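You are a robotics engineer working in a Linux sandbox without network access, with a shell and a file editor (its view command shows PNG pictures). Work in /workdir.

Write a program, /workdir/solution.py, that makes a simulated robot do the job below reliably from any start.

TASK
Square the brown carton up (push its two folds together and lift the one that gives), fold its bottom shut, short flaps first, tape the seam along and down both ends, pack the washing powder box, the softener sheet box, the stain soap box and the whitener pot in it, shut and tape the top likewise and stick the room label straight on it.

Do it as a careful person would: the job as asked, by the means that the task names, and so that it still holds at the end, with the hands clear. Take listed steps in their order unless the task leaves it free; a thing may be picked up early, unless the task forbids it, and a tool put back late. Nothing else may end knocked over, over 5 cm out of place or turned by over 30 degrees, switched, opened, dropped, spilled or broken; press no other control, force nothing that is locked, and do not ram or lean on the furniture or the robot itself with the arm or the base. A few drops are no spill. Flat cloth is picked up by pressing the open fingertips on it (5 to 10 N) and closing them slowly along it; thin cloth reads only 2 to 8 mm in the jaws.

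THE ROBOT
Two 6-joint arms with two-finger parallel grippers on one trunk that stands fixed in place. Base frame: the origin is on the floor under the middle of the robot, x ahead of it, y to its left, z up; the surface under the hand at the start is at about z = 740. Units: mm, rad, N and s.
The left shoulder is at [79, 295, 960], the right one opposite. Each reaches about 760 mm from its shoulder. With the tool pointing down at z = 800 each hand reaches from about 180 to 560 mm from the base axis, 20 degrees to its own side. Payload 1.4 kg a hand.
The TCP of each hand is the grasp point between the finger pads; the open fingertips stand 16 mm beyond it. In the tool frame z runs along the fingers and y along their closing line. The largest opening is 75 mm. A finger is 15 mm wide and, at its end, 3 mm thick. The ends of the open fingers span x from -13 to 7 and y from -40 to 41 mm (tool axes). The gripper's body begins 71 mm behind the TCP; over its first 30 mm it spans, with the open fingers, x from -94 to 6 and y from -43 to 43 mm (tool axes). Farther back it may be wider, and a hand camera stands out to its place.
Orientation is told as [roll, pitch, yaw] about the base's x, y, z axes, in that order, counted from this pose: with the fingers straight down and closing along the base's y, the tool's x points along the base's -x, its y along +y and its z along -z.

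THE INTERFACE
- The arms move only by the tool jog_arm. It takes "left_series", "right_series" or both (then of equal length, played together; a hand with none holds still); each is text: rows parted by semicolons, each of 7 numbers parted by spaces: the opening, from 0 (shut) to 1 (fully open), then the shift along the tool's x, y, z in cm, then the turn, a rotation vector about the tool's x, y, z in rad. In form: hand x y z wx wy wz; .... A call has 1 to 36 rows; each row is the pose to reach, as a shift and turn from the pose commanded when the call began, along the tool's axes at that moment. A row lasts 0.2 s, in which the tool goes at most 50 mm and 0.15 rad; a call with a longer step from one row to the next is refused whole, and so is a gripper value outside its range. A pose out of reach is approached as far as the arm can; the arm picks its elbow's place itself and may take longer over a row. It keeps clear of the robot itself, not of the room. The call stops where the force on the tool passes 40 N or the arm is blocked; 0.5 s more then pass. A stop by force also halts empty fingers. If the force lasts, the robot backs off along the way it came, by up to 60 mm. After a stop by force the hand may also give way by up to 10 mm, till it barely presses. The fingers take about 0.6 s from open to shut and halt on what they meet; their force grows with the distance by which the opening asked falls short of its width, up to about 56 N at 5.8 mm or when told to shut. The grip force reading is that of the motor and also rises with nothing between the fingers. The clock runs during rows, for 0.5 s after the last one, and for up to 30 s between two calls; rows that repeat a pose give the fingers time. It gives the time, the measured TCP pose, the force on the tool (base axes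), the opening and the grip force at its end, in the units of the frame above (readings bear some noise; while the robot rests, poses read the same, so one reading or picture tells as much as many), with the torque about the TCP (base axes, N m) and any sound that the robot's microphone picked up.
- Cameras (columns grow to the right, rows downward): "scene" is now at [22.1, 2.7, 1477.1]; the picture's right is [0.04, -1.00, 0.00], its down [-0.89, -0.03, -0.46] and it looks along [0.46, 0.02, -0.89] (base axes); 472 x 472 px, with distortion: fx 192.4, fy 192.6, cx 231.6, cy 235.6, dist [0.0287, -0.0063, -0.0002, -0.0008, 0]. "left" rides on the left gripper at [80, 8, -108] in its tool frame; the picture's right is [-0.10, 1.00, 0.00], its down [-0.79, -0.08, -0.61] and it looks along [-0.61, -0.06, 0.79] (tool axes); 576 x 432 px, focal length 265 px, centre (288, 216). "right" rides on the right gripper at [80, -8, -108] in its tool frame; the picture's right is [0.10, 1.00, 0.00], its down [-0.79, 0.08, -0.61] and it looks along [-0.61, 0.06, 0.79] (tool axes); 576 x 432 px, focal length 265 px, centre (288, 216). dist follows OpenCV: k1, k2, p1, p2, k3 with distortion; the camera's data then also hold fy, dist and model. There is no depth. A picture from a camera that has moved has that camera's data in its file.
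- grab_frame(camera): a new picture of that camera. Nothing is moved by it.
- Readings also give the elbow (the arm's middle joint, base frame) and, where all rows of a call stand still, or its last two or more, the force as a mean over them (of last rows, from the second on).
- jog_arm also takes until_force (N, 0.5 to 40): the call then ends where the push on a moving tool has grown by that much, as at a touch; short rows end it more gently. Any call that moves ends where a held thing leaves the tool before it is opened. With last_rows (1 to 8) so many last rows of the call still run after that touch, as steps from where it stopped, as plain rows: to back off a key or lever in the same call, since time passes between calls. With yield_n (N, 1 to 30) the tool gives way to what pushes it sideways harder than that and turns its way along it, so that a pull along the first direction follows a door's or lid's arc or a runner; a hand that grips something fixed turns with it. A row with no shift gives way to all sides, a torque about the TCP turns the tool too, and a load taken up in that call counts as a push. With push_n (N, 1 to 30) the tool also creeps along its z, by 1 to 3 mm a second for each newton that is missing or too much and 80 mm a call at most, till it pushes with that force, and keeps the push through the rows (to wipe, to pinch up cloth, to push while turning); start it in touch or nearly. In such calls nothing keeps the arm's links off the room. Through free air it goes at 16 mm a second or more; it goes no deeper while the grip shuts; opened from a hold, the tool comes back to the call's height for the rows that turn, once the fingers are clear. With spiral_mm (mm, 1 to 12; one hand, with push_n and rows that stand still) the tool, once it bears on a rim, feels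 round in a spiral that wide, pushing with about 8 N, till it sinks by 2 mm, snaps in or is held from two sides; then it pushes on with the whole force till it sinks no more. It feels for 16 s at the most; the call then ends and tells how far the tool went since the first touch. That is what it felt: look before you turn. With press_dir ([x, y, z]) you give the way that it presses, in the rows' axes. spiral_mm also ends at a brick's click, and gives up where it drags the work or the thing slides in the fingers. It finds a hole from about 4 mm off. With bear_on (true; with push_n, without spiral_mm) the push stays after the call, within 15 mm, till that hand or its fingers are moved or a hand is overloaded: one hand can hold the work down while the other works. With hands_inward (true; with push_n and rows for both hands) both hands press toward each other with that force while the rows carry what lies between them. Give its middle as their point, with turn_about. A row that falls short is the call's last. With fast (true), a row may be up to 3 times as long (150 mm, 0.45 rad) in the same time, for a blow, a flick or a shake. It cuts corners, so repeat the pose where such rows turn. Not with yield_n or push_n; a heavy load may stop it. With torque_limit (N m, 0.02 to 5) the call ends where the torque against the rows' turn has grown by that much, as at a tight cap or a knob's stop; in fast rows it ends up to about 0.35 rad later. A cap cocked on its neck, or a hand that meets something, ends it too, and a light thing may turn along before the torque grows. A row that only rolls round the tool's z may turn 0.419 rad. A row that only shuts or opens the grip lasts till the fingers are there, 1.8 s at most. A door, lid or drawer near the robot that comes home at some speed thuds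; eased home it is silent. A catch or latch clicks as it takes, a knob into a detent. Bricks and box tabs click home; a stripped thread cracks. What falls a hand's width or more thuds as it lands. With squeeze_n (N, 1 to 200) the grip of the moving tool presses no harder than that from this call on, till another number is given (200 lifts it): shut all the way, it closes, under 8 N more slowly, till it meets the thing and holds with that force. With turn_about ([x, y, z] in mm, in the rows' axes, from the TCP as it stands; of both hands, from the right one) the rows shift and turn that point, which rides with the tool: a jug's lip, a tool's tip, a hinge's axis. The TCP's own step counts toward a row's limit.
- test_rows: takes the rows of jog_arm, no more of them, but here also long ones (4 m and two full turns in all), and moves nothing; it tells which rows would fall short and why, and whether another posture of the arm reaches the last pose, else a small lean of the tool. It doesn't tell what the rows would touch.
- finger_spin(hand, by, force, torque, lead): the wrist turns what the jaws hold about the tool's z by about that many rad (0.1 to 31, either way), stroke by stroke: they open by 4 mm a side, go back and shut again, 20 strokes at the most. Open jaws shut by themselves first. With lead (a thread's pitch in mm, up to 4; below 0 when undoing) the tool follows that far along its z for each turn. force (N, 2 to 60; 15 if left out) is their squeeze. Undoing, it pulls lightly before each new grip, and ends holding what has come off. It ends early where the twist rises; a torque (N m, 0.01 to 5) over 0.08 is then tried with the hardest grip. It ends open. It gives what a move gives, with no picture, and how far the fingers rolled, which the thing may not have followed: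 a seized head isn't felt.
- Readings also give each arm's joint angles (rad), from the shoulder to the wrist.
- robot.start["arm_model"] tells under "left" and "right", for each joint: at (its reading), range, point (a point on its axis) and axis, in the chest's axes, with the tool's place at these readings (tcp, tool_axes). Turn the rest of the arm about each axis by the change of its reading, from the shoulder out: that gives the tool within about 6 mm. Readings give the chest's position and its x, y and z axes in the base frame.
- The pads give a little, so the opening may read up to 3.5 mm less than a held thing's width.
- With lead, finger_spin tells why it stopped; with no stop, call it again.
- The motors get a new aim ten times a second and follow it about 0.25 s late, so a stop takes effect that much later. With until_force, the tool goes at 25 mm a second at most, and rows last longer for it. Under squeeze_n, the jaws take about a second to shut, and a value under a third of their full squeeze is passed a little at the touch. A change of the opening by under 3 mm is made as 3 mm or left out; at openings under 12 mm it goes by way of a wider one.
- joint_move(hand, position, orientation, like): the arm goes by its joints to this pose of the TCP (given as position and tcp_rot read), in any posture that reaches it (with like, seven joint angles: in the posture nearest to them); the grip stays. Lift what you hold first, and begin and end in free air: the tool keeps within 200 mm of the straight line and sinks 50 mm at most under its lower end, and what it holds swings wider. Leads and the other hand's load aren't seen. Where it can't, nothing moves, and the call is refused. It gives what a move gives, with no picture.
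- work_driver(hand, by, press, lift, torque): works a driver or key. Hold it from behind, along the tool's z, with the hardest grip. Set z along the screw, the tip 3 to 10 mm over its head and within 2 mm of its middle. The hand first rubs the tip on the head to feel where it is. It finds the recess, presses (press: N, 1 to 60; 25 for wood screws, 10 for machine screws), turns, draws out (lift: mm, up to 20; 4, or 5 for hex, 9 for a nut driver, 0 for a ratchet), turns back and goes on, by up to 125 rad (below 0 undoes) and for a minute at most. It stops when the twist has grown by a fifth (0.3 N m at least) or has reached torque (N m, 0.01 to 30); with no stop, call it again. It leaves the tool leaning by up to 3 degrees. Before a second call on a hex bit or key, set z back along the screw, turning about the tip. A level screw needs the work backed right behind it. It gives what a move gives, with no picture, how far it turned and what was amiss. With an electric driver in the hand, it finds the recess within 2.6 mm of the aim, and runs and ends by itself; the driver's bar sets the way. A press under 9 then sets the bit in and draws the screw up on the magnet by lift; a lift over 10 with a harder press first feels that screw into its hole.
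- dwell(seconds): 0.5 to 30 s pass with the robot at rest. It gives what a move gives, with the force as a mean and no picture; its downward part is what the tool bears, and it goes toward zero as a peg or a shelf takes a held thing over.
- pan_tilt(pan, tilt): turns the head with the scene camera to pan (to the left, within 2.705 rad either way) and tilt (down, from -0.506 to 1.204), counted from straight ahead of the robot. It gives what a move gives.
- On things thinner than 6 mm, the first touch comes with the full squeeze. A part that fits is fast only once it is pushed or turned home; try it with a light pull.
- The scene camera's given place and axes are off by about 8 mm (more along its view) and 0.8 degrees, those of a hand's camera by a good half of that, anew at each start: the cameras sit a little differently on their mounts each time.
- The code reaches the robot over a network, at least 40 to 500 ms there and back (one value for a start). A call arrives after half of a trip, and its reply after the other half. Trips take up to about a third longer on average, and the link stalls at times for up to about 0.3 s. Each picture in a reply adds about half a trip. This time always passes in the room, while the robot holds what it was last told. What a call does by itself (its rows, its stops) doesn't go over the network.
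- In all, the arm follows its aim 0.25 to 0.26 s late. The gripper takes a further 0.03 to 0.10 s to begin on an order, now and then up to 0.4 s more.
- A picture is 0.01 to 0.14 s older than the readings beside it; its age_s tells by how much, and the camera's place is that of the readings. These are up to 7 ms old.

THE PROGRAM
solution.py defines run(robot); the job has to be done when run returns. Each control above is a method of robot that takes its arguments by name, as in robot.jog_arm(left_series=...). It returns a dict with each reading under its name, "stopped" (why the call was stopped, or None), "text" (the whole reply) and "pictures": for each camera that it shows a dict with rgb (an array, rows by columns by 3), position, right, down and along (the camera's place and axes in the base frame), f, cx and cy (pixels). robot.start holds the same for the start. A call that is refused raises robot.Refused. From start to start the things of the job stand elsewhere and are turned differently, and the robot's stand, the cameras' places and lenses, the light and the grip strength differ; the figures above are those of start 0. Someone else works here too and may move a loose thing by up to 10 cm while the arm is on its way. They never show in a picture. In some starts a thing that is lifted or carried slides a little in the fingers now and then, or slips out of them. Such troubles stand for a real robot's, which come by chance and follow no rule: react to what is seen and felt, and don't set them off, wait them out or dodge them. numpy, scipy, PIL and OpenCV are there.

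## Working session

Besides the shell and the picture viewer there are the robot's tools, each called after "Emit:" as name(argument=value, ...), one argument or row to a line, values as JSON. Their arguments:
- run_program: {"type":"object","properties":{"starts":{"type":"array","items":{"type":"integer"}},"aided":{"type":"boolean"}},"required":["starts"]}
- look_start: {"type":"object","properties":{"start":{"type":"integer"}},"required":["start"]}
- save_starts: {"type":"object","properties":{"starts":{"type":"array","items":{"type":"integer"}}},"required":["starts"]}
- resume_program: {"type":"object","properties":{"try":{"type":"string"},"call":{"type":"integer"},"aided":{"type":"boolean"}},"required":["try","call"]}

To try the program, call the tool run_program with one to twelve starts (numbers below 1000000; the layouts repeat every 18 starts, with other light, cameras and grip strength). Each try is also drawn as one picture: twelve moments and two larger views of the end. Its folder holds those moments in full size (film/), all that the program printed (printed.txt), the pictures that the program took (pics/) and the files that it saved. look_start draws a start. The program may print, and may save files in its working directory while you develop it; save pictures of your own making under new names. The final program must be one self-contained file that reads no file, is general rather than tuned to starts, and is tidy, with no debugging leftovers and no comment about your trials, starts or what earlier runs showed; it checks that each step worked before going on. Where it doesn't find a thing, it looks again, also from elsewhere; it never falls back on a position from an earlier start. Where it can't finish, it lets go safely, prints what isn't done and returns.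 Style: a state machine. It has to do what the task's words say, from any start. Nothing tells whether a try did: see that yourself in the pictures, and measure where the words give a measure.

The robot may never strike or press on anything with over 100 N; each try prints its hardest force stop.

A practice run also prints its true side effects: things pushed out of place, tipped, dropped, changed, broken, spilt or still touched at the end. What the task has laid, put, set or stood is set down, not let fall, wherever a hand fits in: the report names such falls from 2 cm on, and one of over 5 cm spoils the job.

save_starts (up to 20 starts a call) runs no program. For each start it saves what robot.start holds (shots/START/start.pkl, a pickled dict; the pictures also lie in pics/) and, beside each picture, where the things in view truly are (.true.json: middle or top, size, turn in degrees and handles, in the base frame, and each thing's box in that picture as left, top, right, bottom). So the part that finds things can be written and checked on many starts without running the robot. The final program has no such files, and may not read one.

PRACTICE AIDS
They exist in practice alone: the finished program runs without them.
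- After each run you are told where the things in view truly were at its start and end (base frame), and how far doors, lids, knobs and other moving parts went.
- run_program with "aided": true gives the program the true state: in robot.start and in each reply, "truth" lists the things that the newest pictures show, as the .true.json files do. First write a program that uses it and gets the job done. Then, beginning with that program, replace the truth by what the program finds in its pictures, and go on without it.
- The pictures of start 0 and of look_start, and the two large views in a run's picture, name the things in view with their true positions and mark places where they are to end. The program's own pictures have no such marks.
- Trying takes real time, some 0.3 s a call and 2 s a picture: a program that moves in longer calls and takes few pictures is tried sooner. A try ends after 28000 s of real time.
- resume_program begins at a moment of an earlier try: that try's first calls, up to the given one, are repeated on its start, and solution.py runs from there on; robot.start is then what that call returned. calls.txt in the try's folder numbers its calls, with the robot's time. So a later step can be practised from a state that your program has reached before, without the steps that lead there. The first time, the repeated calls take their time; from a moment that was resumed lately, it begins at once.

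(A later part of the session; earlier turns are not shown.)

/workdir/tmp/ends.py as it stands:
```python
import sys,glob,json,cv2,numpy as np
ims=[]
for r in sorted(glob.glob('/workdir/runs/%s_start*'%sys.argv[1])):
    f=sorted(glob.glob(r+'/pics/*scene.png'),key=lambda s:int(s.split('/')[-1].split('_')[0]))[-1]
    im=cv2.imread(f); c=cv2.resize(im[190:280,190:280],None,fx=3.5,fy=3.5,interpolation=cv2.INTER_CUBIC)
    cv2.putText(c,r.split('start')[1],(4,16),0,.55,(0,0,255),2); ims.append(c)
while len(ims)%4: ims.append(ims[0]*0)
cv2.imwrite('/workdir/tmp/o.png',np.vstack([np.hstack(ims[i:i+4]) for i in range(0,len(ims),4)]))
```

Emit:
run_program(
  starts=[172,173,174,175,176,177,178,179,180,181,182,183],
)

```text
start 172: the program ran to its end; ended at 1260 s after 703 calls; force stops 0; side effects: none; picture: runs/165_start172/film.png
truly, at the start (base frame, mm): washing powder box middle [458.0, 327.0, 760.0], turned -125.0 degrees; brown carton inside top [401.0, -102.0, 818.0], turned -70.0 degrees; softener sheet box middle [528.0, 278.0, 757.0], turned -125.0 degrees; stain soap box middle [627.0, 260.0, 757.0], turned -125.0 degrees; whitener pot middle [577.0, 190.0, 764.0], turned -125.0 degrees; room label middle [722.0, -501.0, 815.0], turned -92.0 degrees; brown carton left bottom flap middle [351.0, -84.0, 748.0], turned to 0.0 degrees (shut 90.0, open 0.0); brown carton front bottom flap middle [359.0, -118.0, 742.0], turned to 0.0 degrees (shut 90.0, open 0.0); brown carton left wall middle [428.0, -55.0, 748.0], turned to 2.0 degrees (shut 90.0, open 0.0); brown carton back bottom flap middle [412.0, -258.0, 751.0], turned to 0.0 degrees (shut 90.0, open 0.0); brown carton left top flap middle [505.0, -26.0, 748.0], turned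 to 0.0 degrees (shut 90.0, open 0.0); brown carton front top flap middle [521.0, -57.0, 742.0], turned to 0.0 degrees (shut 90.0, open 0.0); brown carton back wall middle [493.0, -228.0, 751.0], turned to 178.0 degrees (shut 90.0, open 0.0); goods tray middle [530.0, 276.0, 746.0], turned -125.0 degrees; brown carton back top flap middle [574.0, -198.0, 751.0], turned to 0.0 degrees (shut 90.0, open 0.0)
truly, at the end (base frame, mm): brown carton middle [417.0, 40.0, 790.0], turned -17.0 degrees; washing powder box middle [394.0, 4.0, 763.0], turned 164.0 degrees; softener sheet box middle [374.0, -60.0, 759.0], turned 164.0 degrees; stain soap box middle [373.0, -60.0, 785.0], turned -107.0 degrees; whitener pot middle [393.0, 3.0, 799.0], turned -112.0 degrees; room label middle [410.0, -10.0, 840.0], turned -109.0 degrees; red tape gun middle [491.0, -486.0, 769.0], turned 4.0 degrees; goods tray middle [530.0, 276.0, 746.0], turned -125.0 degrees
truly, parts that move: brown carton left bottom flap turns from 90 (shut) to 0 (open) degrees: 0 at the start, -18.3 to 149.9 on the way, 89.7 at the end; brown carton front bottom flap turns from 90 (shut) to 0 (open) degrees: 0 at the start, -13.6 to 90.4 on the way, 90 at the end; brown carton left wall turns from 90 (shut) to 0 (open) degrees: 2 at the start, 2 to 135 on the way, 88.2 at the end; brown carton back bottom flap turns from 90 (shut) to 0 (open) degrees: 0 at the start, -3.5 to 90.4 on the way, 90 at the end; brown carton left top flap turns from 90 (shut) to 0 (open) degrees: 0 at the start, -102.3 to 116.1 on the way, 90 at the end; brown carton front top flap turns from 90 (shut) to 0 (open) degrees: 0 at the start, -1.4 to 90.3 on the way, 90.3 at the end; brown carton back wall turns from 90 (shut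) to 0 (open) degrees: 178 at the start, 45 to 178 on the way, 91.8 at the end; brown carton back top flap turns from 90 (shut) to 0 (open) degrees: 0 at the start, -0.1 to 90.4 on the way, 90.2 at the end
pick_good: the whitener pot is not in the hand
The job is done.

start 173: the program ran to its end; ended at 1253 s after 681 calls; force stops 0; side effects: none; picture: runs/165_start173/film.png
truly, at the start (base frame, mm): brown carton middle [417.0, 17.0, 742.0], turned -82.0 degrees; washing powder box middle [493.0, 278.0, 760.0], turned 6.0 degrees; brown carton inside top [376.0, 11.0, 818.0], turned -82.0 degrees; softener sheet box middle [485.0, 363.0, 757.0], turned 6.0 degrees; stain soap box middle [433.0, 449.0, 757.0], turned 6.0 degrees; whitener pot middle [518.0, 457.0, 764.0], turned 6.0 degrees; room label middle [632.0, -403.0, 815.0], turned -91.0 degrees; brown carton front bottom flap middle [332.0, 4.0, 742.0], turned to 0.0 degrees (shut 90.0, open 0.0); brown carton left bottom flap middle [331.0, 40.0, 748.0], turned to 0.0 degrees (shut 90.0, open 0.0); brown carton back bottom flap middle [354.0, -144.0, 751.0], turned to 0.0 degrees (shut 90.0, open 0.0); brown carton left wall middle [412.0, 52.0, 748.0], turned to 2.0 degrees (shut 90.0, open 0.0); brown carton back wall middle [439.0, -131.0, 751.0], turned to 178.0 degrees (shut 90.0, open 0.0); brown carton left top flap middle [494.0, 64.0, 748.0], turned to 0.0 degrees (shut 90.0, open 0.0); brown carton front top flap middle [503.0, 29.0, 742.0], turned to 0.0 degrees (shut 90.0, open 0.0); brown carton back top flap middle [525.0, -119.0, 751.0], turned to 0.0 degrees (shut 90.0, open 0.0); goods tray middle [484.0, 366.0, 746.0], turned 6.0 degrees
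truly, at the end (base frame, mm): brown carton middle [412.0, 63.0, 790.0], turned -14.0 degrees; washing powder box middle [386.0, 27.0, 762.0], turned -12.0 degrees; softener sheet box middle [370.0, -43.0, 759.0], turned -11.0 degrees; stain soap box middle [370.0, -40.0, 785.0], turned 78.0 degrees; whitener pot middle [388.0, 24.0, 798.0], turned 4.0 degrees; room label middle [408.0, 18.0, 840.0], turned -104.0 degrees; red tape gun middle [411.0, -400.0, 769.0], turned 22.0 degrees; goods tray middle [484.0, 366.0, 746.0], turned 6.0 degrees
truly, parts that move: brown carton front bottom flap turns from 90 (shut) to 0 (open) degrees: 0 at the start, -13.6 to 90.4 on the way, 90 at the end; brown carton left bottom flap turns from 90 (shut) to 0 (open) degrees: 0 at the start, -18.7 to 151.6 on the way, 89.7 at the end; brown carton back bottom flap turns from 90 (shut) to 0 (open) degrees: 0 at the start, -0.6 to 90.4 on the way, 90 at the end; brown carton left wall turns from 90 (shut) to 0 (open) degrees: 2 at the start, 2 to 135 on the way, 87.4 at the end; brown carton back wall turns from 90 (shut) to 0 (open) degrees: 178 at the start, 45 to 178 on the way, 92.6 at the end; brown carton left top flap turns from 90 (shut) to 0 (open) degrees: 0 at the start, -101.4 to 100.3 on the way, 90 at the end; brown carton front top flap turns from 90 (shut) to 0 (open) degrees: 0 at the start, -2.2 to 90.3 on the way, 90.3 at the end; brown carton back top flap turns from 90 (shut) to 0 (open) degrees: 0 at the start, 0 to 90.3 on the way, 90.2 at the end
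The job is done.

start 174: the program ran to its end; ended at 1248 s after 663 calls; force stops 0; side effects: none; picture: runs/165_start174/film.png
truly, at the start (base frame, mm): brown carton middle [335.0, 14.0, 742.0], turned -97.0 degrees; washing powder box middle [558.0, 283.0, 760.0], turned 77.0 degrees; brown carton inside top [293.0, 19.0, 818.0], turned -97.0 degrees; softener sheet box middle [475.0, 302.0, 757.0], turned 77.0 degrees; stain soap box middle [377.0, 280.0, 757.0], turned 77.0 degrees; whitener pot middle [396.0, 364.0, 764.0], turned 77.0 degrees; room label middle [576.0, -403.0, 815.0], turned -82.0 degrees; brown carton back bottom flap middle [230.0, -124.0, 751.0], turned to 0.0 degrees (shut 90.0, open 0.0); brown carton back wall middle [316.0, -135.0, 751.0], turned to 178.0 degrees (shut 90.0, open 0.0); goods tray middle [473.0, 302.0, 746.0], turned 77.0 degrees; brown carton front bottom flap middle [249.0, 24.0, 742.0], turned to 0.0 degrees (shut 90.0, open 0.0); brown carton left bottom flap middle [257.0, 59.0, 748.0], turned to 0.0 degrees (shut 90.0, open 0.0); brown carton left wall middle [339.0, 48.0, 748.0], turned to 2.0 degrees (shut 90.0, open 0.0); brown carton back top flap middle [402.0, -146.0, 751.0], turned to 0.0 degrees (shut 90.0, open 0.0); brown carton front top flap middle [420.0, 3.0, 742.0], turned to 0.0 degrees (shut 90.0, open 0.0); brown carton left top flap middle [421.0, 38.0, 748.0], turned to 0.0 degrees (shut 90.0, open 0.0)
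truly, at the end (base frame, mm): brown carton middle [434.0, 57.0, 790.0], turned -20.0 degrees; washing powder box middle [408.0, 21.0, 763.0], turned 160.0 degrees; brown carton inside top [408.0, -15.0, 748.0], turned -20.0 degrees; softener sheet box middle [386.0, -45.0, 759.0], turned 161.0 degrees; stain soap box middle [383.0, -44.0, 785.0], turned 71.0 degrees; whitener pot middle [406.0, 23.0, 799.0], turned 85.0 degrees; room label middle [420.0, 14.0, 840.0], turned -109.0 degrees; red tape gun middle [343.0, -370.0, 769.0], turned -2.0 degrees; goods tray middle [473.0, 302.0, 746.0], turned 77.0 degrees; label feeder middle [602.0, -399.0, 777.0], turned -82.0 degrees
truly, parts that move: brown carton back bottom flap turns from 90 (shut) to 0 (open) degrees: 0 at the start, -1.3 to 90.4 on the way, 90 at the end; brown carton back wall turns from 90 (shut) to 0 (open) degrees: 178 at the start, 45 to 178 on the way, 91.9 at the end; brown carton front bottom flap turns from 90 (shut) to 0 (open) degrees: 0 at the start, -13.1 to 90.4 on the way, 90 at the end; brown carton left bottom flap turns from 90 (shut) to 0 (open) degrees: 0 at the start, -18.2 to 147.9 on the way, 89.7 at the end; brown carton left wall turns from 90 (shut) to 0 (open) degrees: 2 at the start, 2 to 135 on the way, 88.1 at the end; brown carton back top flap turns from 90 (shut) to 0 (open) degrees: 0 at the start, 0 to 90.4 on the way, 90.3 at the end; brown carton front top flap turns from 90 (shut) to 0 (open) degrees: 0 at the start, -1.9 to 90.4 on the way, 90.3 at the end; brown carton left top flap turns from 90 (shut) to 0 (open) degrees: 0 at the start, -98.8 to 100.2 on the way, 90 at the end
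The job is done.

start 175: the program ran to its end; ended at 1321 s after 692 calls; force stops 0; side effects: none; picture: runs/165_start175/film.png
truly, at the start (base frame, mm): brown carton middle [390.0, -6.0, 742.0], turned -92.0 degrees; washing powder box middle [384.0, 212.0, 760.0], turned -20.0 degrees; brown carton inside top [348.0, -5.0, 818.0], turned -92.0 degrees; softener sheet box middle [413.0, 292.0, 757.0], turned -20.0 degrees; stain soap box middle [404.0, 392.0, 757.0], turned -20.0 degrees; whitener pot middle [485.0, 363.0, 764.0], turned -20.0 degrees; room label middle [628.0, -446.0, 815.0], turned -79.0 degrees; brown carton back bottom flap middle [299.0, -153.0, 751.0], turned to 0.0 degrees (shut 90.0, open 0.0); brown carton back wall middle [385.0, -156.0, 751.0], turned to 178.0 degrees (shut 90.0, open 0.0); brown carton front bottom flap middle [304.0, -3.0, 742.0], turned to 0.0 degrees (shut 90.0, open 0.0); brown carton left bottom flap middle [309.0, 32.0, 748.0], turned to 0.0 degrees (shut 90.0, open 0.0); brown carton left wall middle [392.0, 29.0, 748.0], turned to 2.0 degrees (shut 90.0, open 0.0); brown carton back top flap middle [471.0, -159.0, 751.0], turned to 0.0 degrees (shut 90.0, open 0.0); goods tray middle [414.0, 295.0, 746.0], turned -20.0 degrees; brown carton front top flap middle [477.0, -9.0, 742.0], turned to 0.0 degrees (shut 90.0, open 0.0); brown carton left top flap middle [474.0, 26.0, 748.0], turned to 0.0 degrees (shut 90.0, open 0.0)
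truly, at the end (base frame, mm): brown carton middle [413.0, 54.0, 790.0], turned -14.0 degrees; washing powder box middle [390.0, 18.0, 762.0], turned -14.0 degrees; softener sheet box middle [375.0, -50.0, 759.0], turned -15.0 degrees; stain soap box middle [379.0, -51.0, 785.0], turned -105.0 degrees; whitener pot middle [394.0, 16.0, 798.0], turned -6.0 degrees; room label middle [406.0, 11.0, 840.0], turned -104.0 degrees; red tape gun middle [402.0, -397.0, 769.0], turned 12.0 degrees; goods tray middle [414.0, 295.0, 746.0], turned -20.0 degrees
truly, parts that move: brown carton back bottom flap turns from 90 (shut) to 0 (open) degrees: 0 at the start, -0.5 to 90.4 on the way, 90 at the end; brown carton back wall turns from 90 (shut) to 0 (open) degrees: 178 at the start, 45 to 178 on the way, 92.5 at the end; brown carton front bottom flap turns from 90 (shut) to 0 (open) degrees: 0 at the start, -14.1 to 90.4 on the way, 90 at the end; brown carton left bottom flap turns from 90 (shut) to 0 (open) degrees: 0 at the start, -19.1 to 151 on the way, 89.7 at the end; brown carton left wall turns from 90 (shut) to 0 (open) degrees: 2 at the start, 2 to 135 on the way, 87.5 at the end; brown carton back top flap turns from 90 (shut) to 0 (open) degrees: 0 at the start, -0.1 to 90.3 on the way, 90.2 at the end; brown carton front top flap turns from 90 (shut) to 0 (open) degrees: 0 at the start, -1.3 to 90.3 on the way, 90.3 at the end; brown carton left top flap turns from 90 (shut) to 0 (open) degrees: 0 at the start, -101.2 to 115.9 on the way, 90 at the end
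pick_good: the washing powder box is not in the hand
The job is done.

start 176: the program ran to its end; ended at 1268 s after 700 calls; force stops 0; side effects: none; picture: runs/165_start176/film.png
truly, at the start (base frame, mm): brown carton middle [407.0, -31.0, 742.0], turned -95.0 degrees; washing powder box middle [547.0, 277.0, 760.0], turned 100.0 degrees; brown carton inside top [365.0, -28.0, 818.0], turned -95.0 degrees; softener sheet box middle [463.0, 263.0, 757.0], turned 100.0 degrees; stain soap box middle [381.0, 204.0, 757.0], turned 100.0 degrees; whitener pot middle [366.0, 289.0, 764.0], turned 100.0 degrees; room label middle [619.0, -370.0, 815.0], turned -90.0 degrees; brown carton back bottom flap middle [307.0, -173.0, 751.0], turned to 0.0 degrees (shut 90.0, open 0.0); goods tray middle [460.0, 262.0, 746.0], turned 100.0 degrees; brown carton back wall middle [393.0, -181.0, 751.0], turned to 178.0 degrees (shut 90.0, open 0.0); brown carton front bottom flap middle [321.0, -24.0, 742.0], turned to 0.0 degrees (shut 90.0, open 0.0); brown carton left bottom flap middle [328.0, 11.0, 748.0], turned to 0.0 degrees (shut 90.0, open 0.0); brown carton left wall middle [410.0, 4.0, 748.0], turned to 2.0 degrees (shut 90.0, open 0.0); brown carton back top flap middle [479.0, -188.0, 751.0], turned to 0.0 degrees (shut 90.0, open 0.0); brown carton front top flap middle [493.0, -39.0, 742.0], turned to 0.0 degrees (shut 90.0, open 0.0); brown carton left top flap middle [492.0, -4.0, 748.0], turned to 0.0 degrees (shut 90.0, open 0.0)
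truly, at the end (base frame, mm): brown carton middle [414.0, 37.0, 790.0], turned -16.0 degrees; washing powder box middle [394.0, 0.0, 763.0], turned 165.0 degrees; softener sheet box middle [370.0, -67.0, 759.0], turned 166.0 degrees; stain soap box middle [370.0, -63.0, 785.0], turned 76.0 degrees; whitener pot middle [382.0, 2.0, 799.0], turned 112.0 degrees; room label middle [405.0, -8.0, 840.0], turned -107.0 degrees; red tape gun middle [414.0, -376.0, 769.0], turned 0.0 degrees; goods tray middle [460.0, 262.0, 746.0], turned 100.0 degrees; brown carton back wall middle [378.0, -113.0, 790.0], turned to 92.6 degrees (shut 90.0, open 0.0)
truly, parts that move: brown carton back bottom flap turns from 90 (shut) to 0 (open) degrees: 0 at the start, -2.7 to 90.5 on the way, 90 at the end; brown carton back wall turns from 90 (shut) to 0 (open) degrees: 178 at the start, 45 to 178 on the way, 92.6 at the end; brown carton front bottom flap turns from 90 (shut) to 0 (open) degrees: 0 at the start, -17.6 to 90.5 on the way, 90 at the end; brown carton left bottom flap turns from 90 (shut) to 0 (open) degrees: 0 at the start, -18.4 to 159 on the way, 89.7 at the end; brown carton left wall turns from 90 (shut) to 0 (open) degrees: 2 at the start, 2 to 135 on the way, 87.4 at the end; brown carton back top flap turns from 90 (shut) to 0 (open) degrees: 0 at the start, 0 to 90.4 on the way, 90.2 at the end; brown carton front top flap turns from 90 (shut) to 0 (open) degrees: 0 at the start, -2.1 to 90.4 on the way, 90.3 at the end; brown carton left top flap turns from 90 (shut) to 0 (open) degrees: 0 at the start, -97.1 to 100.3 on the way, 90 at the end
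The job is done.

start 177: the program ran to its end; ended at 1465 s after 698 calls; force stops 0; side effects: none; picture: runs/165_start177/film.png
truly, at the start (base frame, mm): brown carton middle [435.0, -13.0, 742.0], turned -88.0 degrees; washing powder box middle [415.0, 300.0, 760.0], turned -87.0 degrees; brown carton inside top [393.0, -14.0, 818.0], turned -88.0 degrees; softener sheet box middle [500.0, 305.0, 757.0], turned -87.0 degrees; stain soap box middle [588.0, 353.0, 757.0], turned -87.0 degrees; whitener pot middle [593.0, 267.0, 764.0], turned -87.0 degrees; room label middle [624.0, -381.0, 815.0], turned -94.0 degrees; brown carton front bottom flap middle [349.0, -16.0, 742.0], turned to 0.0 degrees (shut 90.0, open 0.0); brown carton left bottom flap middle [352.0, 19.0, 748.0], turned to 0.0 degrees (shut 90.0, open 0.0); brown carton back bottom flap middle [355.0, -166.0, 751.0], turned to 0.0 degrees (shut 90.0, open 0.0); brown carton left wall middle [434.0, 22.0, 748.0], turned to 2.0 degrees (shut 90.0, open 0.0); brown carton back wall middle [441.0, -162.0, 751.0], turned to 178.0 degrees (shut 90.0, open 0.0); brown carton left top flap middle [516.0, 26.0, 748.0], turned to 0.0 degrees (shut 90.0, open 0.0); brown carton front top flap middle [522.0, -9.0, 742.0], turned to 0.0 degrees (shut 90.0, open 0.0); brown carton back top flap middle [528.0, -159.0, 751.0], turned to 0.0 degrees (shut 90.0, open 0.0); goods tray middle [503.0, 305.0, 746.0], turned -87.0 degrees
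truly, at the end (base frame, mm): brown carton middle [399.0, 56.0, 790.0], turned -15.0 degrees; washing powder box middle [372.0, 21.0, 762.0], turned -14.0 degrees; softener sheet box middle [358.0, -48.0, 759.0], turned -12.0 degrees; stain soap box middle [355.0, -47.0, 785.0], turned -105.0 degrees; whitener pot middle [374.0, 18.0, 798.0], turned -74.0 degrees; room label middle [396.0, 9.0, 840.0], turned -106.0 degrees; red tape gun middle [394.0, -384.0, 769.0], turned 7.0 degrees; goods tray middle [503.0, 305.0, 746.0], turned -87.0 degrees
truly, parts that move: brown carton front bottom flap turns from 90 (shut) to 0 (open) degrees: 0 at the start, -14.1 to 90.4 on the way, 90 at the end; brown carton left bottom flap turns from 90 (shut) to 0 (open) degrees: 0 at the start, -18.1 to 155.8 on the way, 89.7 at the end; brown carton back bottom flap turns from 90 (shut) to 0 (open) degrees: 0 at the start, -1.4 to 90.4 on the way, 90 at the end; brown carton left wall turns from 90 (shut) to 0 (open) degrees: 2 at the start, 2 to 135 on the way, 87.4 at the end; brown carton back wall turns from 90 (shut) to 0 (open) degrees: 178 at the start, 45 to 178 on the way, 92.6 at the end; brown carton left top flap turns from 90 (shut) to 0 (open) degrees: 0 at the start, -101.2 to 100.3 on the way, 90 at the end; brown carton front top flap turns from 90 (shut) to 0 (open) degrees: 0 at the start, -3.8 to 90.4 on the way, 90.3 at the end; brown carton back top flap turns from 90 (shut) to 0 (open) degrees: 0 at the start, 0 to 90.4 on the way, 90.2 at the end
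pick_good: the whitener pot is not in the hand
The job is done.

start 178: the program ran to its end; ended at 1440 s after 815 calls; force stops 0; side effects: none; picture: runs/165_start178/film.png
truly, at the start (base frame, mm): brown carton middle [456.0, -47.0, 742.0], turned -105.0 degrees; washing powder box middle [554.0, 195.0, 760.0], turned 40.0 degrees; brown carton inside top [415.0, -36.0, 818.0], turned -105.0 degrees; softener sheet box middle [499.0, 261.0, 757.0], turned 40.0 degrees; stain soap box middle [408.0, 303.0, 757.0], turned 40.0 degrees; whitener pot middle [474.0, 358.0, 764.0], turned 40.0 degrees; room label middle [721.0, -442.0, 815.0], turned -113.0 degrees; brown carton back bottom flap middle [333.0, -169.0, 751.0], turned to 0.0 degrees (shut 90.0, open 0.0); brown carton front bottom flap middle [373.0, -25.0, 742.0], turned to 0.0 degrees (shut 90.0, open 0.0); brown carton left bottom flap middle [385.0, 8.0, 748.0], turned to 0.0 degrees (shut 90.0, open 0.0); brown carton back wall middle [417.0, -192.0, 751.0], turned to 178.0 degrees (shut 90.0, open 0.0); brown carton left wall middle [465.0, -13.0, 748.0], turned to 2.0 degrees (shut 90.0, open 0.0); brown carton back top flap middle [500.0, -214.0, 751.0], turned to 0.0 degrees (shut 90.0, open 0.0); brown carton front top flap middle [539.0, -70.0, 742.0], turned to 0.0 degrees (shut 90.0, open 0.0); brown carton left top flap middle [545.0, -35.0, 748.0], turned to 0.0 degrees (shut 90.0, open 0.0); goods tray middle [497.0, 263.0, 746.0], turned 40.0 degrees
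truly, at the end (base frame, mm): brown carton middle [413.0, 43.0, 790.0], turned -13.0 degrees; washing powder box middle [389.0, 6.0, 762.0], turned -10.0 degrees; softener sheet box middle [375.0, -64.0, 759.0], turned -14.0 degrees; stain soap box middle [373.0, -59.0, 785.0], turned 77.0 degrees; whitener pot middle [385.0, 5.0, 798.0], turned 58.0 degrees; room label middle [404.0, -5.0, 840.0], turned -104.0 degrees; red tape gun middle [477.0, -417.0, 769.0], turned 13.0 degrees; goods tray middle [497.0, 265.0, 746.0], turned 39.0 degrees; brown carton back wall middle [386.0, -108.0, 790.0], turned to 92.6 degrees (shut 90.0, open 0.0)
truly, parts that move: brown carton back bottom flap turns from 90 (shut) to 0 (open) degrees: 0 at the start, 0 to 90.3 on the way, 90 at the end; brown carton front bottom flap turns from 90 (shut) to 0 (open) degrees: 0 at the start, -13.8 to 90.5 on the way, 90 at the end; brown carton left bottom flap turns from 90 (shut) to 0 (open) degrees: 0 at the start, -17.3 to 159.7 on the way, 89.7 at the end; brown carton back wall turns from 90 (shut) to 0 (open) degrees: 178 at the start, 45 to 178 on the way, 92.6 at the end; brown carton left wall turns from 90 (shut) to 0 (open) degrees: 2 at the start, 2 to 135 on the way, 87.4 at the end; brown carton back top flap turns from 90 (shut) to 0 (open) degrees: 0 at the start, 0 to 90.3 on the way, 90.2 at the end; brown carton front top flap turns from 90 (shut) to 0 (open) degrees: 0 at the start, -1.3 to 90.4 on the way, 90.3 at the end; brown carton left top flap turns from 90 (shut) to 0 (open) degrees: 0 at the start, -100.5 to 100.2 on the way, 90 at the end
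stow_good: the washing powder box is not in the hand
tape_near_end: the tape does not run from end to end in one piece
The job is done.

start 179: the program ran to its end; ended at 1382 s after 672 calls; force stops 0; side effects: none; picture: runs/165_start179/film.png
truly, at the start (base frame, mm): brown carton middle [430.0, -36.0, 742.0], turned -93.0 degrees; washing powder box middle [553.0, 327.0, 760.0], turned 108.0 degrees; brown carton inside top [388.0, -34.0, 818.0], turned -93.0 degrees; softener sheet box middle [472.0, 300.0, 757.0], turned 108.0 degrees; stain soap box middle [399.0, 230.0, 757.0], turned 108.0 degrees; whitener pot middle [372.0, 312.0, 764.0], turned 108.0 degrees; goods tray middle [469.0, 299.0, 746.0], turned 108.0 degrees; brown carton front bottom flap middle [344.0, -32.0, 742.0], turned to 0.0 degrees (shut 90.0, open 0.0); brown carton left bottom flap middle [349.0, 3.0, 748.0], turned to 0.0 degrees (shut 90.0, open 0.0); brown carton back bottom flap middle [337.0, -182.0, 751.0], turned to 0.0 degrees (shut 90.0, open 0.0); brown carton left wall middle [432.0, -1.0, 748.0], turned to 2.0 degrees (shut 90.0, open 0.0); brown carton back wall middle [423.0, -186.0, 751.0], turned to 178.0 degrees (shut 90.0, open 0.0); brown carton left top flap middle [514.0, -5.0, 748.0], turned to 0.0 degrees (shut 90.0, open 0.0); brown carton front top flap middle [516.0, -40.0, 742.0], turned to 0.0 degrees (shut 90.0, open 0.0); brown carton back top flap middle [509.0, -190.0, 751.0], turned to 0.0 degrees (shut 90.0, open 0.0)
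truly, at the end (base frame, mm): brown carton middle [417.0, 34.0, 790.0], turned -18.0 degrees; washing powder box middle [390.0, -1.0, 762.0], turned 164.0 degrees; softener sheet box middle [371.0, -68.0, 759.0], turned 159.0 degrees; stain soap box middle [372.0, -65.0, 785.0], turned 70.0 degrees; whitener pot middle [390.0, 0.0, 798.0], turned 102.0 degrees; room label middle [412.0, -14.0, 840.0], turned -110.0 degrees; red tape gun middle [460.0, -421.0, 769.0], turned 1.0 degrees; goods tray middle [469.0, 299.0, 746.0], turned 108.0 degrees
truly, parts that move: brown carton front bottom flap turns from 90 (shut) to 0 (open) degrees: 0 at the start, -13.8 to 90.4 on the way, 90 at the end; brown carton left bottom flap turns from 90 (shut) to 0 (open) degrees: 0 at the start, -18.6 to 158 on the way, 89.7 at the end; brown carton back bottom flap turns from 90 (shut) to 0 (open) degrees: 0 at the start, -2.2 to 90.5 on the way, 90 at the end; brown carton left wall turns from 90 (shut) to 0 (open) degrees: 2 at the start, 2 to 135 on the way, 87.4 at the end; brown carton back wall turns from 90 (shut) to 0 (open) degrees: 178 at the start, 45 to 178 on the way, 92.6 at the end; brown carton left top flap turns from 90 (shut) to 0 (open) degrees: 0 at the start, -101.9 to 100.3 on the way, 89.9 at the end; brown carton front top flap turns from 90 (shut) to 0 (open) degrees: 0 at the start, -1.3 to 90.3 on the way, 90.3 at the end; brown carton back top flap turns from 90 (shut) to 0 (open) degrees: 0 at the start, -0.1 to 90.4 on the way, 90.2 at the end
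The job is done.

start 180: the program ran to its end; ended at 1354 s after 730 calls; force stops 0; side effects: none; picture: runs/165_start180/film.png
truly, at the start (base frame, mm): brown carton middle [308.0, -19.0, 742.0], turned -90.0 degrees; washing powder box middle [401.0, 391.0, 760.0], turned 145.0 degrees; brown carton inside top [266.0, -19.0, 818.0], turned -90.0 degrees; softener sheet box middle [352.0, 321.0, 757.0], turned 145.0 degrees; stain soap box middle [335.0, 222.0, 757.0], turned 145.0 degrees; whitener pot middle [264.0, 271.0, 764.0], turned 145.0 degrees; room label middle [550.0, -365.0, 815.0], turned -108.0 degrees; brown carton left bottom flap middle [226.0, 17.0, 748.0], turned to 0.0 degrees (shut 90.0, open 0.0); brown carton front bottom flap middle [222.0, -18.0, 742.0], turned to 0.0 degrees (shut 90.0, open 0.0); brown carton left wall middle [308.0, 16.0, 748.0], turned to 2.0 degrees (shut 90.0, open 0.0); brown carton back bottom flap middle [221.0, -168.0, 751.0], turned to 0.0 degrees (shut 90.0, open 0.0); brown carton back wall middle [307.0, -169.0, 751.0], turned to 178.0 degrees (shut 90.0, open 0.0); brown carton left top flap middle [391.0, 16.0, 748.0], turned to 0.0 degrees (shut 90.0, open 0.0); brown carton front top flap middle [395.0, -19.0, 742.0], turned to 0.0 degrees (shut 90.0, open 0.0); brown carton back top flap middle [394.0, -169.0, 751.0], turned to 0.0 degrees (shut 90.0, open 0.0); goods tray middle [350.0, 319.0, 746.0], turned 145.0 degrees
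truly, at the end (base frame, mm): brown carton middle [406.0, 48.0, 790.0], turned -15.0 degrees; washing powder box middle [381.0, 12.0, 762.0], turned 165.0 degrees; softener sheet box middle [364.0, -58.0, 759.0], turned 166.0 degrees; stain soap box middle [361.0, -54.0, 785.0], turned 76.0 degrees; whitener pot middle [381.0, 12.0, 798.0], turned 179.0 degrees; room label middle [399.0, 0.0, 840.0], turned -106.0 degrees; red tape gun middle [317.0, -383.0, 769.0], turned -26.0 degrees; goods tray middle [350.0, 318.0, 746.0], turned 145.0 degrees; label feeder middle [575.0, -373.0, 777.0], turned -108.0 degrees
truly, parts that move: brown carton left bottom flap turns from 90 (shut) to 0 (open) degrees: 0 at the start, -18.8 to 151.7 on the way, 89.7 at the end; brown carton front bottom flap turns from 90 (shut) to 0 (open) degrees: 0 at the start, -13.4 to 90.4 on the way, 90 at the end; brown carton left wall turns from 90 (shut) to 0 (open) degrees: 2 at the start, 2 to 135 on the way, 88.1 at the end; brown carton back bottom flap turns from 90 (shut) to 0 (open) degrees: 0 at the start, -2.5 to 90.5 on the way, 90 at the end; brown carton back wall turns from 90 (shut) to 0 (open) degrees: 178 at the start, 45 to 178 on the way, 91.9 at the end; brown carton left top flap turns from 90 (shut) to 0 (open) degrees: 0 at the start, -99.2 to 100.2 on the way, 90 at the end; brown carton front top flap turns from 90 (shut) to 0 (open) degrees: 0 at the start, -2.5 to 90.3 on the way, 90.3 at the end; brown carton back top flap turns from 90 (shut) to 0 (open) degrees: 0 at the start, 0 to 90.4 on the way, 90.3 at the end
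pick_good: the stain soap box is not in the hand
The job is done.

start 181: the program ran to its end; ended at 1206 s after 688 calls; force stops 0; side effects: none; picture: runs/165_start181/film.png
truly, at the start (base frame, mm): washing powder box middle [496.0, 240.0, 760.0], turned -41.0 degrees; brown carton inside top [380.0, -67.0, 818.0], turned -83.0 degrees; softener sheet box middle [551.0, 305.0, 757.0], turned -41.0 degrees; stain soap box middle [577.0, 402.0, 757.0], turned -41.0 degrees; whitener pot middle [643.0, 346.0, 764.0], turned -41.0 degrees; room label middle [680.0, -435.0, 815.0], turned -94.0 degrees; red tape gun middle [457.0, -474.0, 769.0], turned 4.0 degrees; brown carton right bottom flap middle [364.0, -255.0, 744.0], turned to -0.0 degrees (shut 90.0, open 0.0); brown carton back bottom flap middle [355.0, -221.0, 751.0], turned to 0.0 degrees (shut 90.0, open 0.0); brown carton back wall middle [441.0, -210.0, 751.0], turned to 178.0 degrees (shut 90.0, open 0.0); goods tray middle [553.0, 307.0, 746.0], turned -41.0 degrees; brown carton back top flap middle [527.0, -199.0, 751.0], turned to 0.0 degrees (shut 90.0, open 0.0)
truly, at the end (base frame, mm): brown carton middle [426.0, 48.0, 790.0], turned -6.0 degrees; washing powder box middle [413.0, 8.0, 763.0], turned -8.0 degrees; brown carton inside top [418.0, -29.0, 748.0], turned -6.0 degrees; softener sheet box middle [404.0, -60.0, 759.0], turned -7.0 degrees; stain soap box middle [404.0, -57.0, 785.0], turned -96.0 degrees; whitener pot middle [407.0, 9.0, 799.0], turned -37.0 degrees; room label middle [423.0, 3.0, 840.0], turned -95.0 degrees; red tape gun middle [455.0, -473.0, 769.0], turned 4.0 degrees
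truly, parts that move: brown carton right bottom flap turns from 90 (shut) to 0 (open) degrees: -0 at the start, -0 to 153.4 on the way, 89.7 at the end; brown carton back bottom flap turns from 90 (shut) to 0 (open) degrees: 0 at the start, -1.2 to 90.4 on the way, 90 at the end; brown carton back wall turns from 90 (shut) to 0 (open) degrees: 178 at the start, 45 to 178 on the way, 91.8 at the end; brown carton back top flap turns from 90 (shut) to 0 (open) degrees: 0 at the start, 0 to 90.3 on the way, 90.2 at the end; brown carton left wall turns from 90 (shut) to 0 (open) degrees: 2 at the start, 2 to 135 on the way, 88.2 at the end; brown carton left bottom flap turns from 90 (shut) to 0 (open) degrees: 0 at the start, -19.2 to 154.4 on the way, 89.7 at the end; brown carton front bottom flap turns from 90 (shut) to 0 (open) degrees: 0 at the start, -14.2 to 90.4 on the way, 90 at the end; brown carton left top flap turns from 90 (shut) to 0 (open) degrees: 0 at the start, -103.1 to 100.2 on the way, 90 at the end
take_gun: the gun sits badly in the hand
The job is done.

start 182: the program ran to its end; ended at 1269 s after 689 calls; force stops 0; side effects: none; picture: runs/165_start182/film.png
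truly, at the start (base frame, mm): brown carton middle [336.0, -58.0, 742.0], turned -65.0 degrees; washing powder box middle [423.0, 281.0, 760.0], turned 121.0 degrees; brown carton inside top [298.0, -75.0, 818.0], turned -65.0 degrees; softener sheet box middle [350.0, 237.0, 757.0], turned 121.0 degrees; stain soap box middle [294.0, 154.0, 757.0], turned 121.0 degrees; whitener pot middle [250.0, 227.0, 764.0], turned 121.0 degrees; room label middle [631.0, -426.0, 815.0], turned -95.0 degrees; brown carton front bottom flap middle [258.0, -94.0, 742.0], turned to 0.0 degrees (shut 90.0, open 0.0); brown carton left bottom flap middle [247.0, -60.0, 748.0], turned to 0.0 degrees (shut 90.0, open 0.0); brown carton left wall middle [321.0, -26.0, 748.0], turned to 2.0 degrees (shut 90.0, open 0.0); brown carton back bottom flap middle [321.0, -230.0, 751.0], turned to 0.0 degrees (shut 90.0, open 0.0); brown carton back wall middle [399.0, -194.0, 751.0], turned to 178.0 degrees (shut 90.0, open 0.0); brown carton left top flap middle [396.0, 9.0, 748.0], turned to 0.0 degrees (shut 90.0, open 0.0); goods tray middle [347.0, 236.0, 746.0], turned 121.0 degrees; brown carton front top flap middle [414.0, -22.0, 742.0], turned to 0.0 degrees (shut 90.0, open 0.0); brown carton back top flap middle [477.0, -158.0, 751.0], turned to 0.0 degrees (shut 90.0, open 0.0)
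truly, at the end (base frame, mm): brown carton middle [386.0, 48.0, 790.0], turned -16.0 degrees; washing powder box middle [358.0, 15.0, 762.0], turned 164.0 degrees; softener sheet box middle [336.0, -51.0, 759.0], turned 168.0 degrees; stain soap box middle [346.0, -53.0, 785.0], turned 78.0 degrees; whitener pot middle [361.0, 14.0, 798.0], turned 175.0 degrees; room label middle [377.0, 1.0, 840.0], turned -106.0 degrees; red tape gun middle [367.0, -470.0, 769.0], turned 16.0 degrees; goods tray middle [347.0, 239.0, 746.0], turned 120.0 degrees
truly, parts that move: brown carton front bottom flap turns from 90 (shut) to 0 (open) degrees: 0 at the start, -21.5 to 90.4 on the way, 90 at the end; brown carton left bottom flap turns from 90 (shut) to 0 (open) degrees: 0 at the start, -18.7 to 154 on the way, 89.7 at the end; brown carton left wall turns from 90 (shut) to 0 (open) degrees: 2 at the start, 2 to 135 on the way, 87.4 at the end; brown carton back bottom flap turns from 90 (shut) to 0 (open) degrees: 0 at the start, -2.3 to 90.4 on the way, 90 at the end; brown carton back wall turns from 90 (shut) to 0 (open) degrees: 178 at the start, 45 to 178 on the way, 92.6 at the end; brown carton left top flap turns from 90 (shut) to 0 (open) degrees: 0 at the start, -98.6 to 100.2 on the way, 90 at the end; brown carton front top flap turns from 90 (shut) to 0 (open) degrees: 0 at the start, -2.3 to 90.4 on the way, 90.3 at the end; brown carton back top flap turns from 90 (shut) to 0 (open) degrees: 0 at the start, 0 to 90.4 on the way, 90.2 at the end
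The job is done.

start 183: the program ran to its end; ended at 1333 s after 701 calls; force stops 0; side effects: none; picture: runs/165_start183/film.png
truly, at the start (base frame, mm): brown carton middle [377.0, -31.0, 742.0], turned -86.0 degrees; washing powder box middle [410.0, 239.0, 760.0], turned 102.0 degrees; brown carton inside top [335.0, -33.0, 818.0], turned -86.0 degrees; softener sheet box middle [327.0, 221.0, 757.0], turned 102.0 degrees; stain soap box middle [247.0, 159.0, 757.0], turned 102.0 degrees; whitener pot middle [229.0, 243.0, 764.0], turned 102.0 degrees; room label middle [620.0, -360.0, 815.0], turned -88.0 degrees; goods tray middle [324.0, 220.0, 746.0], turned 102.0 degrees; brown carton front bottom flap middle [291.0, -36.0, 742.0], turned to 0.0 degrees (shut 90.0, open 0.0); brown carton left bottom flap middle [293.0, -1.0, 748.0], turned to 0.0 degrees (shut 90.0, open 0.0); brown carton back bottom flap middle [300.0, -186.0, 751.0], turned to 0.0 degrees (shut 90.0, open 0.0); brown carton left wall middle [375.0, 4.0, 748.0], turned to 2.0 degrees (shut 90.0, open 0.0); brown carton left top flap middle [457.0, 9.0, 748.0], turned to 0.0 degrees (shut 90.0, open 0.0); brown carton back wall middle [386.0, -180.0, 751.0], turned to 178.0 degrees (shut 90.0, open 0.0); brown carton front top flap middle [463.0, -25.0, 742.0], turned to 0.0 degrees (shut 90.0, open 0.0); brown carton back top flap middle [473.0, -175.0, 751.0], turned to 0.0 degrees (shut 90.0, open 0.0)
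truly, at the end (base frame, mm): brown carton middle [434.0, 53.0, 790.0], turned -14.0 degrees; washing powder box middle [408.0, 16.0, 762.0], turned 168.0 degrees; softener sheet box middle [393.0, -53.0, 759.0], turned 169.0 degrees; stain soap box middle [394.0, -51.0, 785.0], turned 78.0 degrees; whitener pot middle [410.0, 12.0, 798.0], turned -1.0 degrees; room label middle [431.0, 6.0, 840.0], turned -105.0 degrees; red tape gun middle [390.0, -365.0, 769.0], turned -12.0 degrees; goods tray middle [324.0, 220.0, 746.0], turned 102.0 degrees
truly, parts that move: brown carton front bottom flap turns from 90 (shut) to 0 (open) degrees: 0 at the start, -13.4 to 90.5 on the way, 90 at the end; brown carton left bottom flap turns from 90 (shut) to 0 (open) degrees: 0 at the start, -18.9 to 159.1 on the way, 89.7 at the end; brown carton back bottom flap turns from 90 (shut) to 0 (open) degrees: 0 at the start, -1.3 to 90.4 on the way, 90 at the end; brown carton left wall turns from 90 (shut) to 0 (open) degrees: 2 at the start, 2 to 135 on the way, 87.4 at the end; brown carton left top flap turns from 90 (shut) to 0 (open) degrees: 0 at the start, -101 to 100.3 on the way, 90 at the end; brown carton back wall turns from 90 (shut) to 0 (open) degrees: 178 at the start, 45 to 178 on the way, 92.6 at the end; brown carton front top flap turns from 90 (shut) to 0 (open) degrees: 0 at the start, -1.4 to 90.3 on the way, 90.3 at the end; brown carton back top flap turns from 90 (shut) to 0 (open) degrees: 0 at the start, 0 to 90.3 on the way, 90.2 at the end
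The job is done.
```

```bash
cd /workdir && cmp solution.py bak/solution_165.py && echo same && python tmp/ends.py 165 && cp tmp/o.png tmp/o1.png && python tmp/tapes.py 165 && ls -la tmp/o.png tmp/o1.png && wc solution.py
```

```text
same
-rw-r--r-- 1 agent agent 1697143 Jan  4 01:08 tmp/o.png
-rw-r--r-- 1 agent agent 1222215 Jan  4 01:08 tmp/o1.png
  2559  14648 125388 solution.py
```

View /workdir/tmp/o1.png

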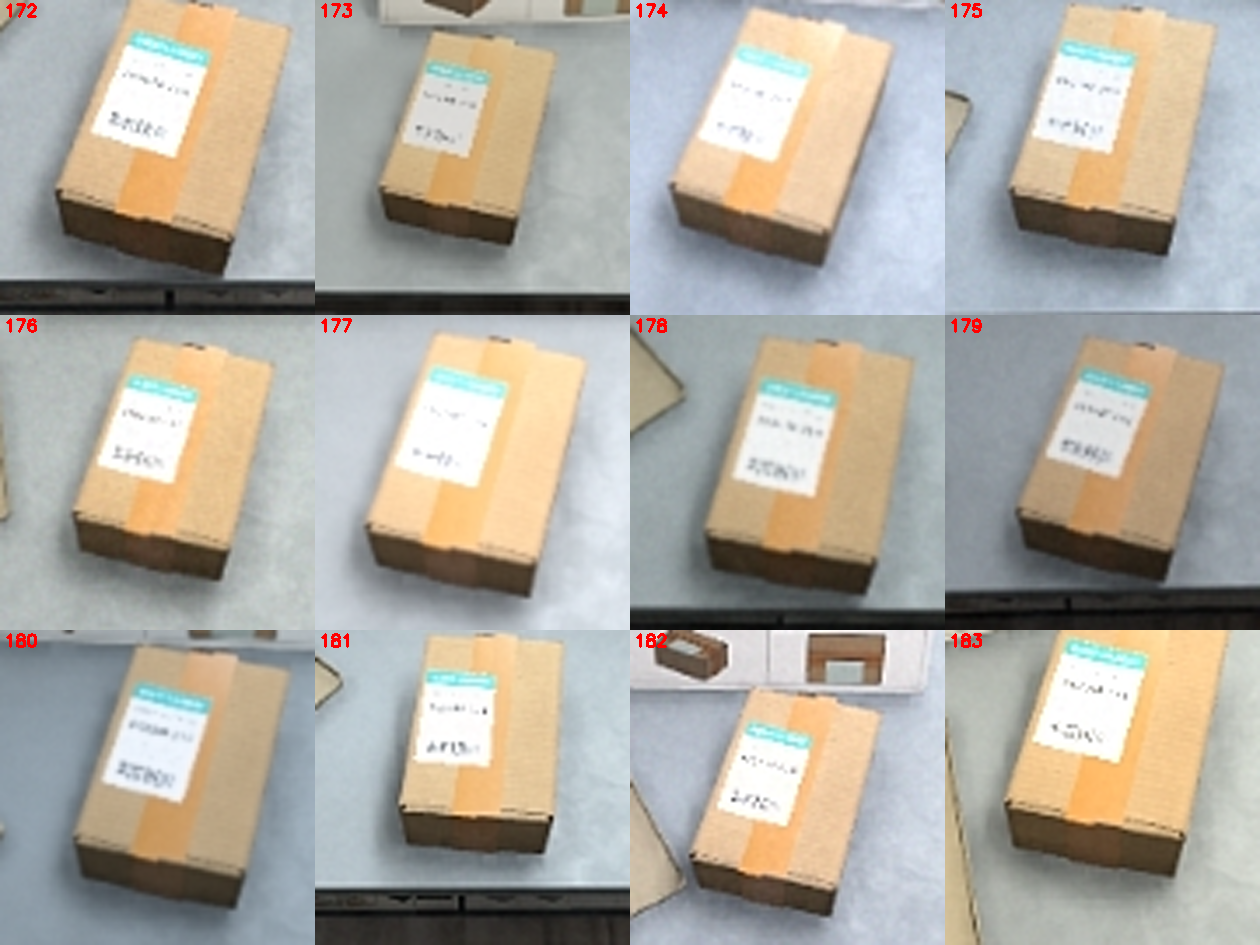

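View /workdir/tmp/o.png

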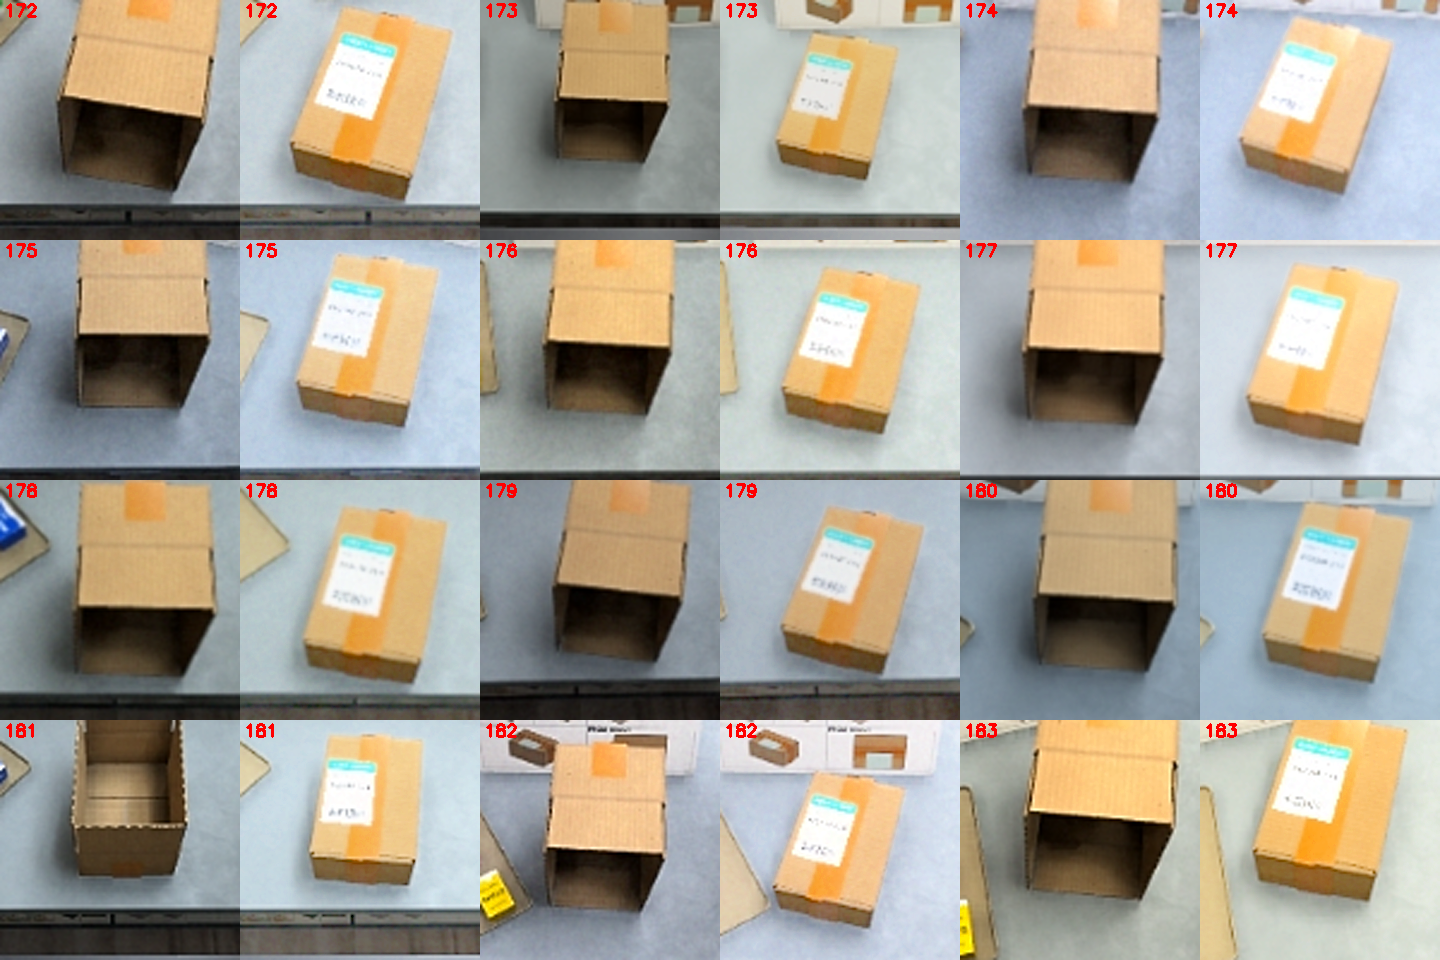

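```bash
cd /workdir && cat tmp/tapes.py; ls -d */*165* 2>/dev/null | head -20
```

```text
"""tapes.py RUN: scene pictures with the carton on its end (found by its look) and at the end, brightened"""
import sys,glob,cv2,numpy as np
ref=None; ims=[]
def crop(f): return cv2.imread(f)[185:285,185:285]
def feat(im):
    im=im.astype(float); r=(im[...,2]-im[...,0])/(im.sum(2)+30); return cv2.GaussianBlur((r>0.06)*1.,(0,0),2)
for r in sorted(glob.glob('/workdir/runs/%s_start*'%sys.argv[1])):
    calls=[l.split() for l in open(r+'/calls.txt')]; grabs=[int(c[0]) for c in calls if c[-1]=='grab_frame']
    pics=sorted(glob.glob(r+'/pics/*.png'),key=lambda s:int(s.split('/')[-1].split('_')[0]))[3:]
    gaps=np.diff(grabs); pick=None
    for i in range(2,len(gaps)):
        if gaps[i-2]>=28 and gaps[i-1]>=24 and 17<=gaps[i]<=24 and 'right' in pics[i-2]: pick=i+1; break
    for f in ([pics[pick]] if pick else [pics[0]])+[[p for p in pics if 'scene' in p][-1]]:
        c=cv2.resize(crop(f),None,fx=2.4,fy=2.4,interpolation=cv2.INTER_CUBIC)
        if len(ims)%2: c=(255*(c/255)**.55).astype(np.uint8)
        h=cv2.cvtColor(c,cv2.COLOR_BGR2HSV).astype(float); h[...,1]=np.clip(h[...,1]*(2.2 if len(ims)%2 else 1.3),0,255); c=cv2.cvtColor(h.astype(np.uint8),cv2.COLOR_HSV2BGR)
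        cv2.putText(c,r.split('start')[1],(4,16),0,.55,(0,0,255),2); ims.append(c)
while len(ims)%6: ims.append(ims[0]*0)
cv2.imwrite('/workdir/tmp/o.png',np.vstack([np.hstack(ims[i:i+6]) for i in range(0,len(ims),6)]))
bak/solution_165.py
bak/src_165
runs/164_start165
runs/165_start172
runs/165_start173
runs/165_start174
runs/165_start175
runs/165_start176
runs/165_start177
runs/165_start178
runs/165_start179
runs/165_start180
runs/165_start181
runs/165_start182
runs/165_start183
```

```bash
cd /workdir && for d in $(find . -maxdepth 3 -name printed.txt -path '*165*' -newer bak/solution_162.py | sort); do echo "== $d"; cat $d | cut -c1-220 | head -40; done
```

```text
== ./runs/164_start165/printed.txt
pick_good: the left hand cannot reach [232. 225. 876.]
pick_good: the left hand cannot reach [210. 233. 894.]
The job is done.
== ./runs/165_start172/printed.txt
pick_good: the whitener pot is not in the hand
The job is done.
== ./runs/165_start173/printed.txt
The job is done.
== ./runs/165_start174/printed.txt
The job is done.
== ./runs/165_start175/printed.txt
pick_good: the washing powder box is not in the hand
The job is done.
== ./runs/165_start176/printed.txt
The job is done.
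== ./runs/165_start177/printed.txt
pick_good: the whitener pot is not in the hand
The job is done.
== ./runs/165_start178/printed.txt
stow_good: the washing powder box is not in the hand
tape_near_end: the tape does not run from end to end in one piece
The job is done.
== ./runs/165_start179/printed.txt
The job is done.
== ./runs/165_start180/printed.txt
pick_good: the stain soap box is not in the hand
The job is done.
== ./runs/165_start181/printed.txt
take_gun: the gun sits badly in the hand
The job is done.
== ./runs/165_start182/printed.txt
The job is done.
== ./runs/165_start183/printed.txt
The job is done.
```

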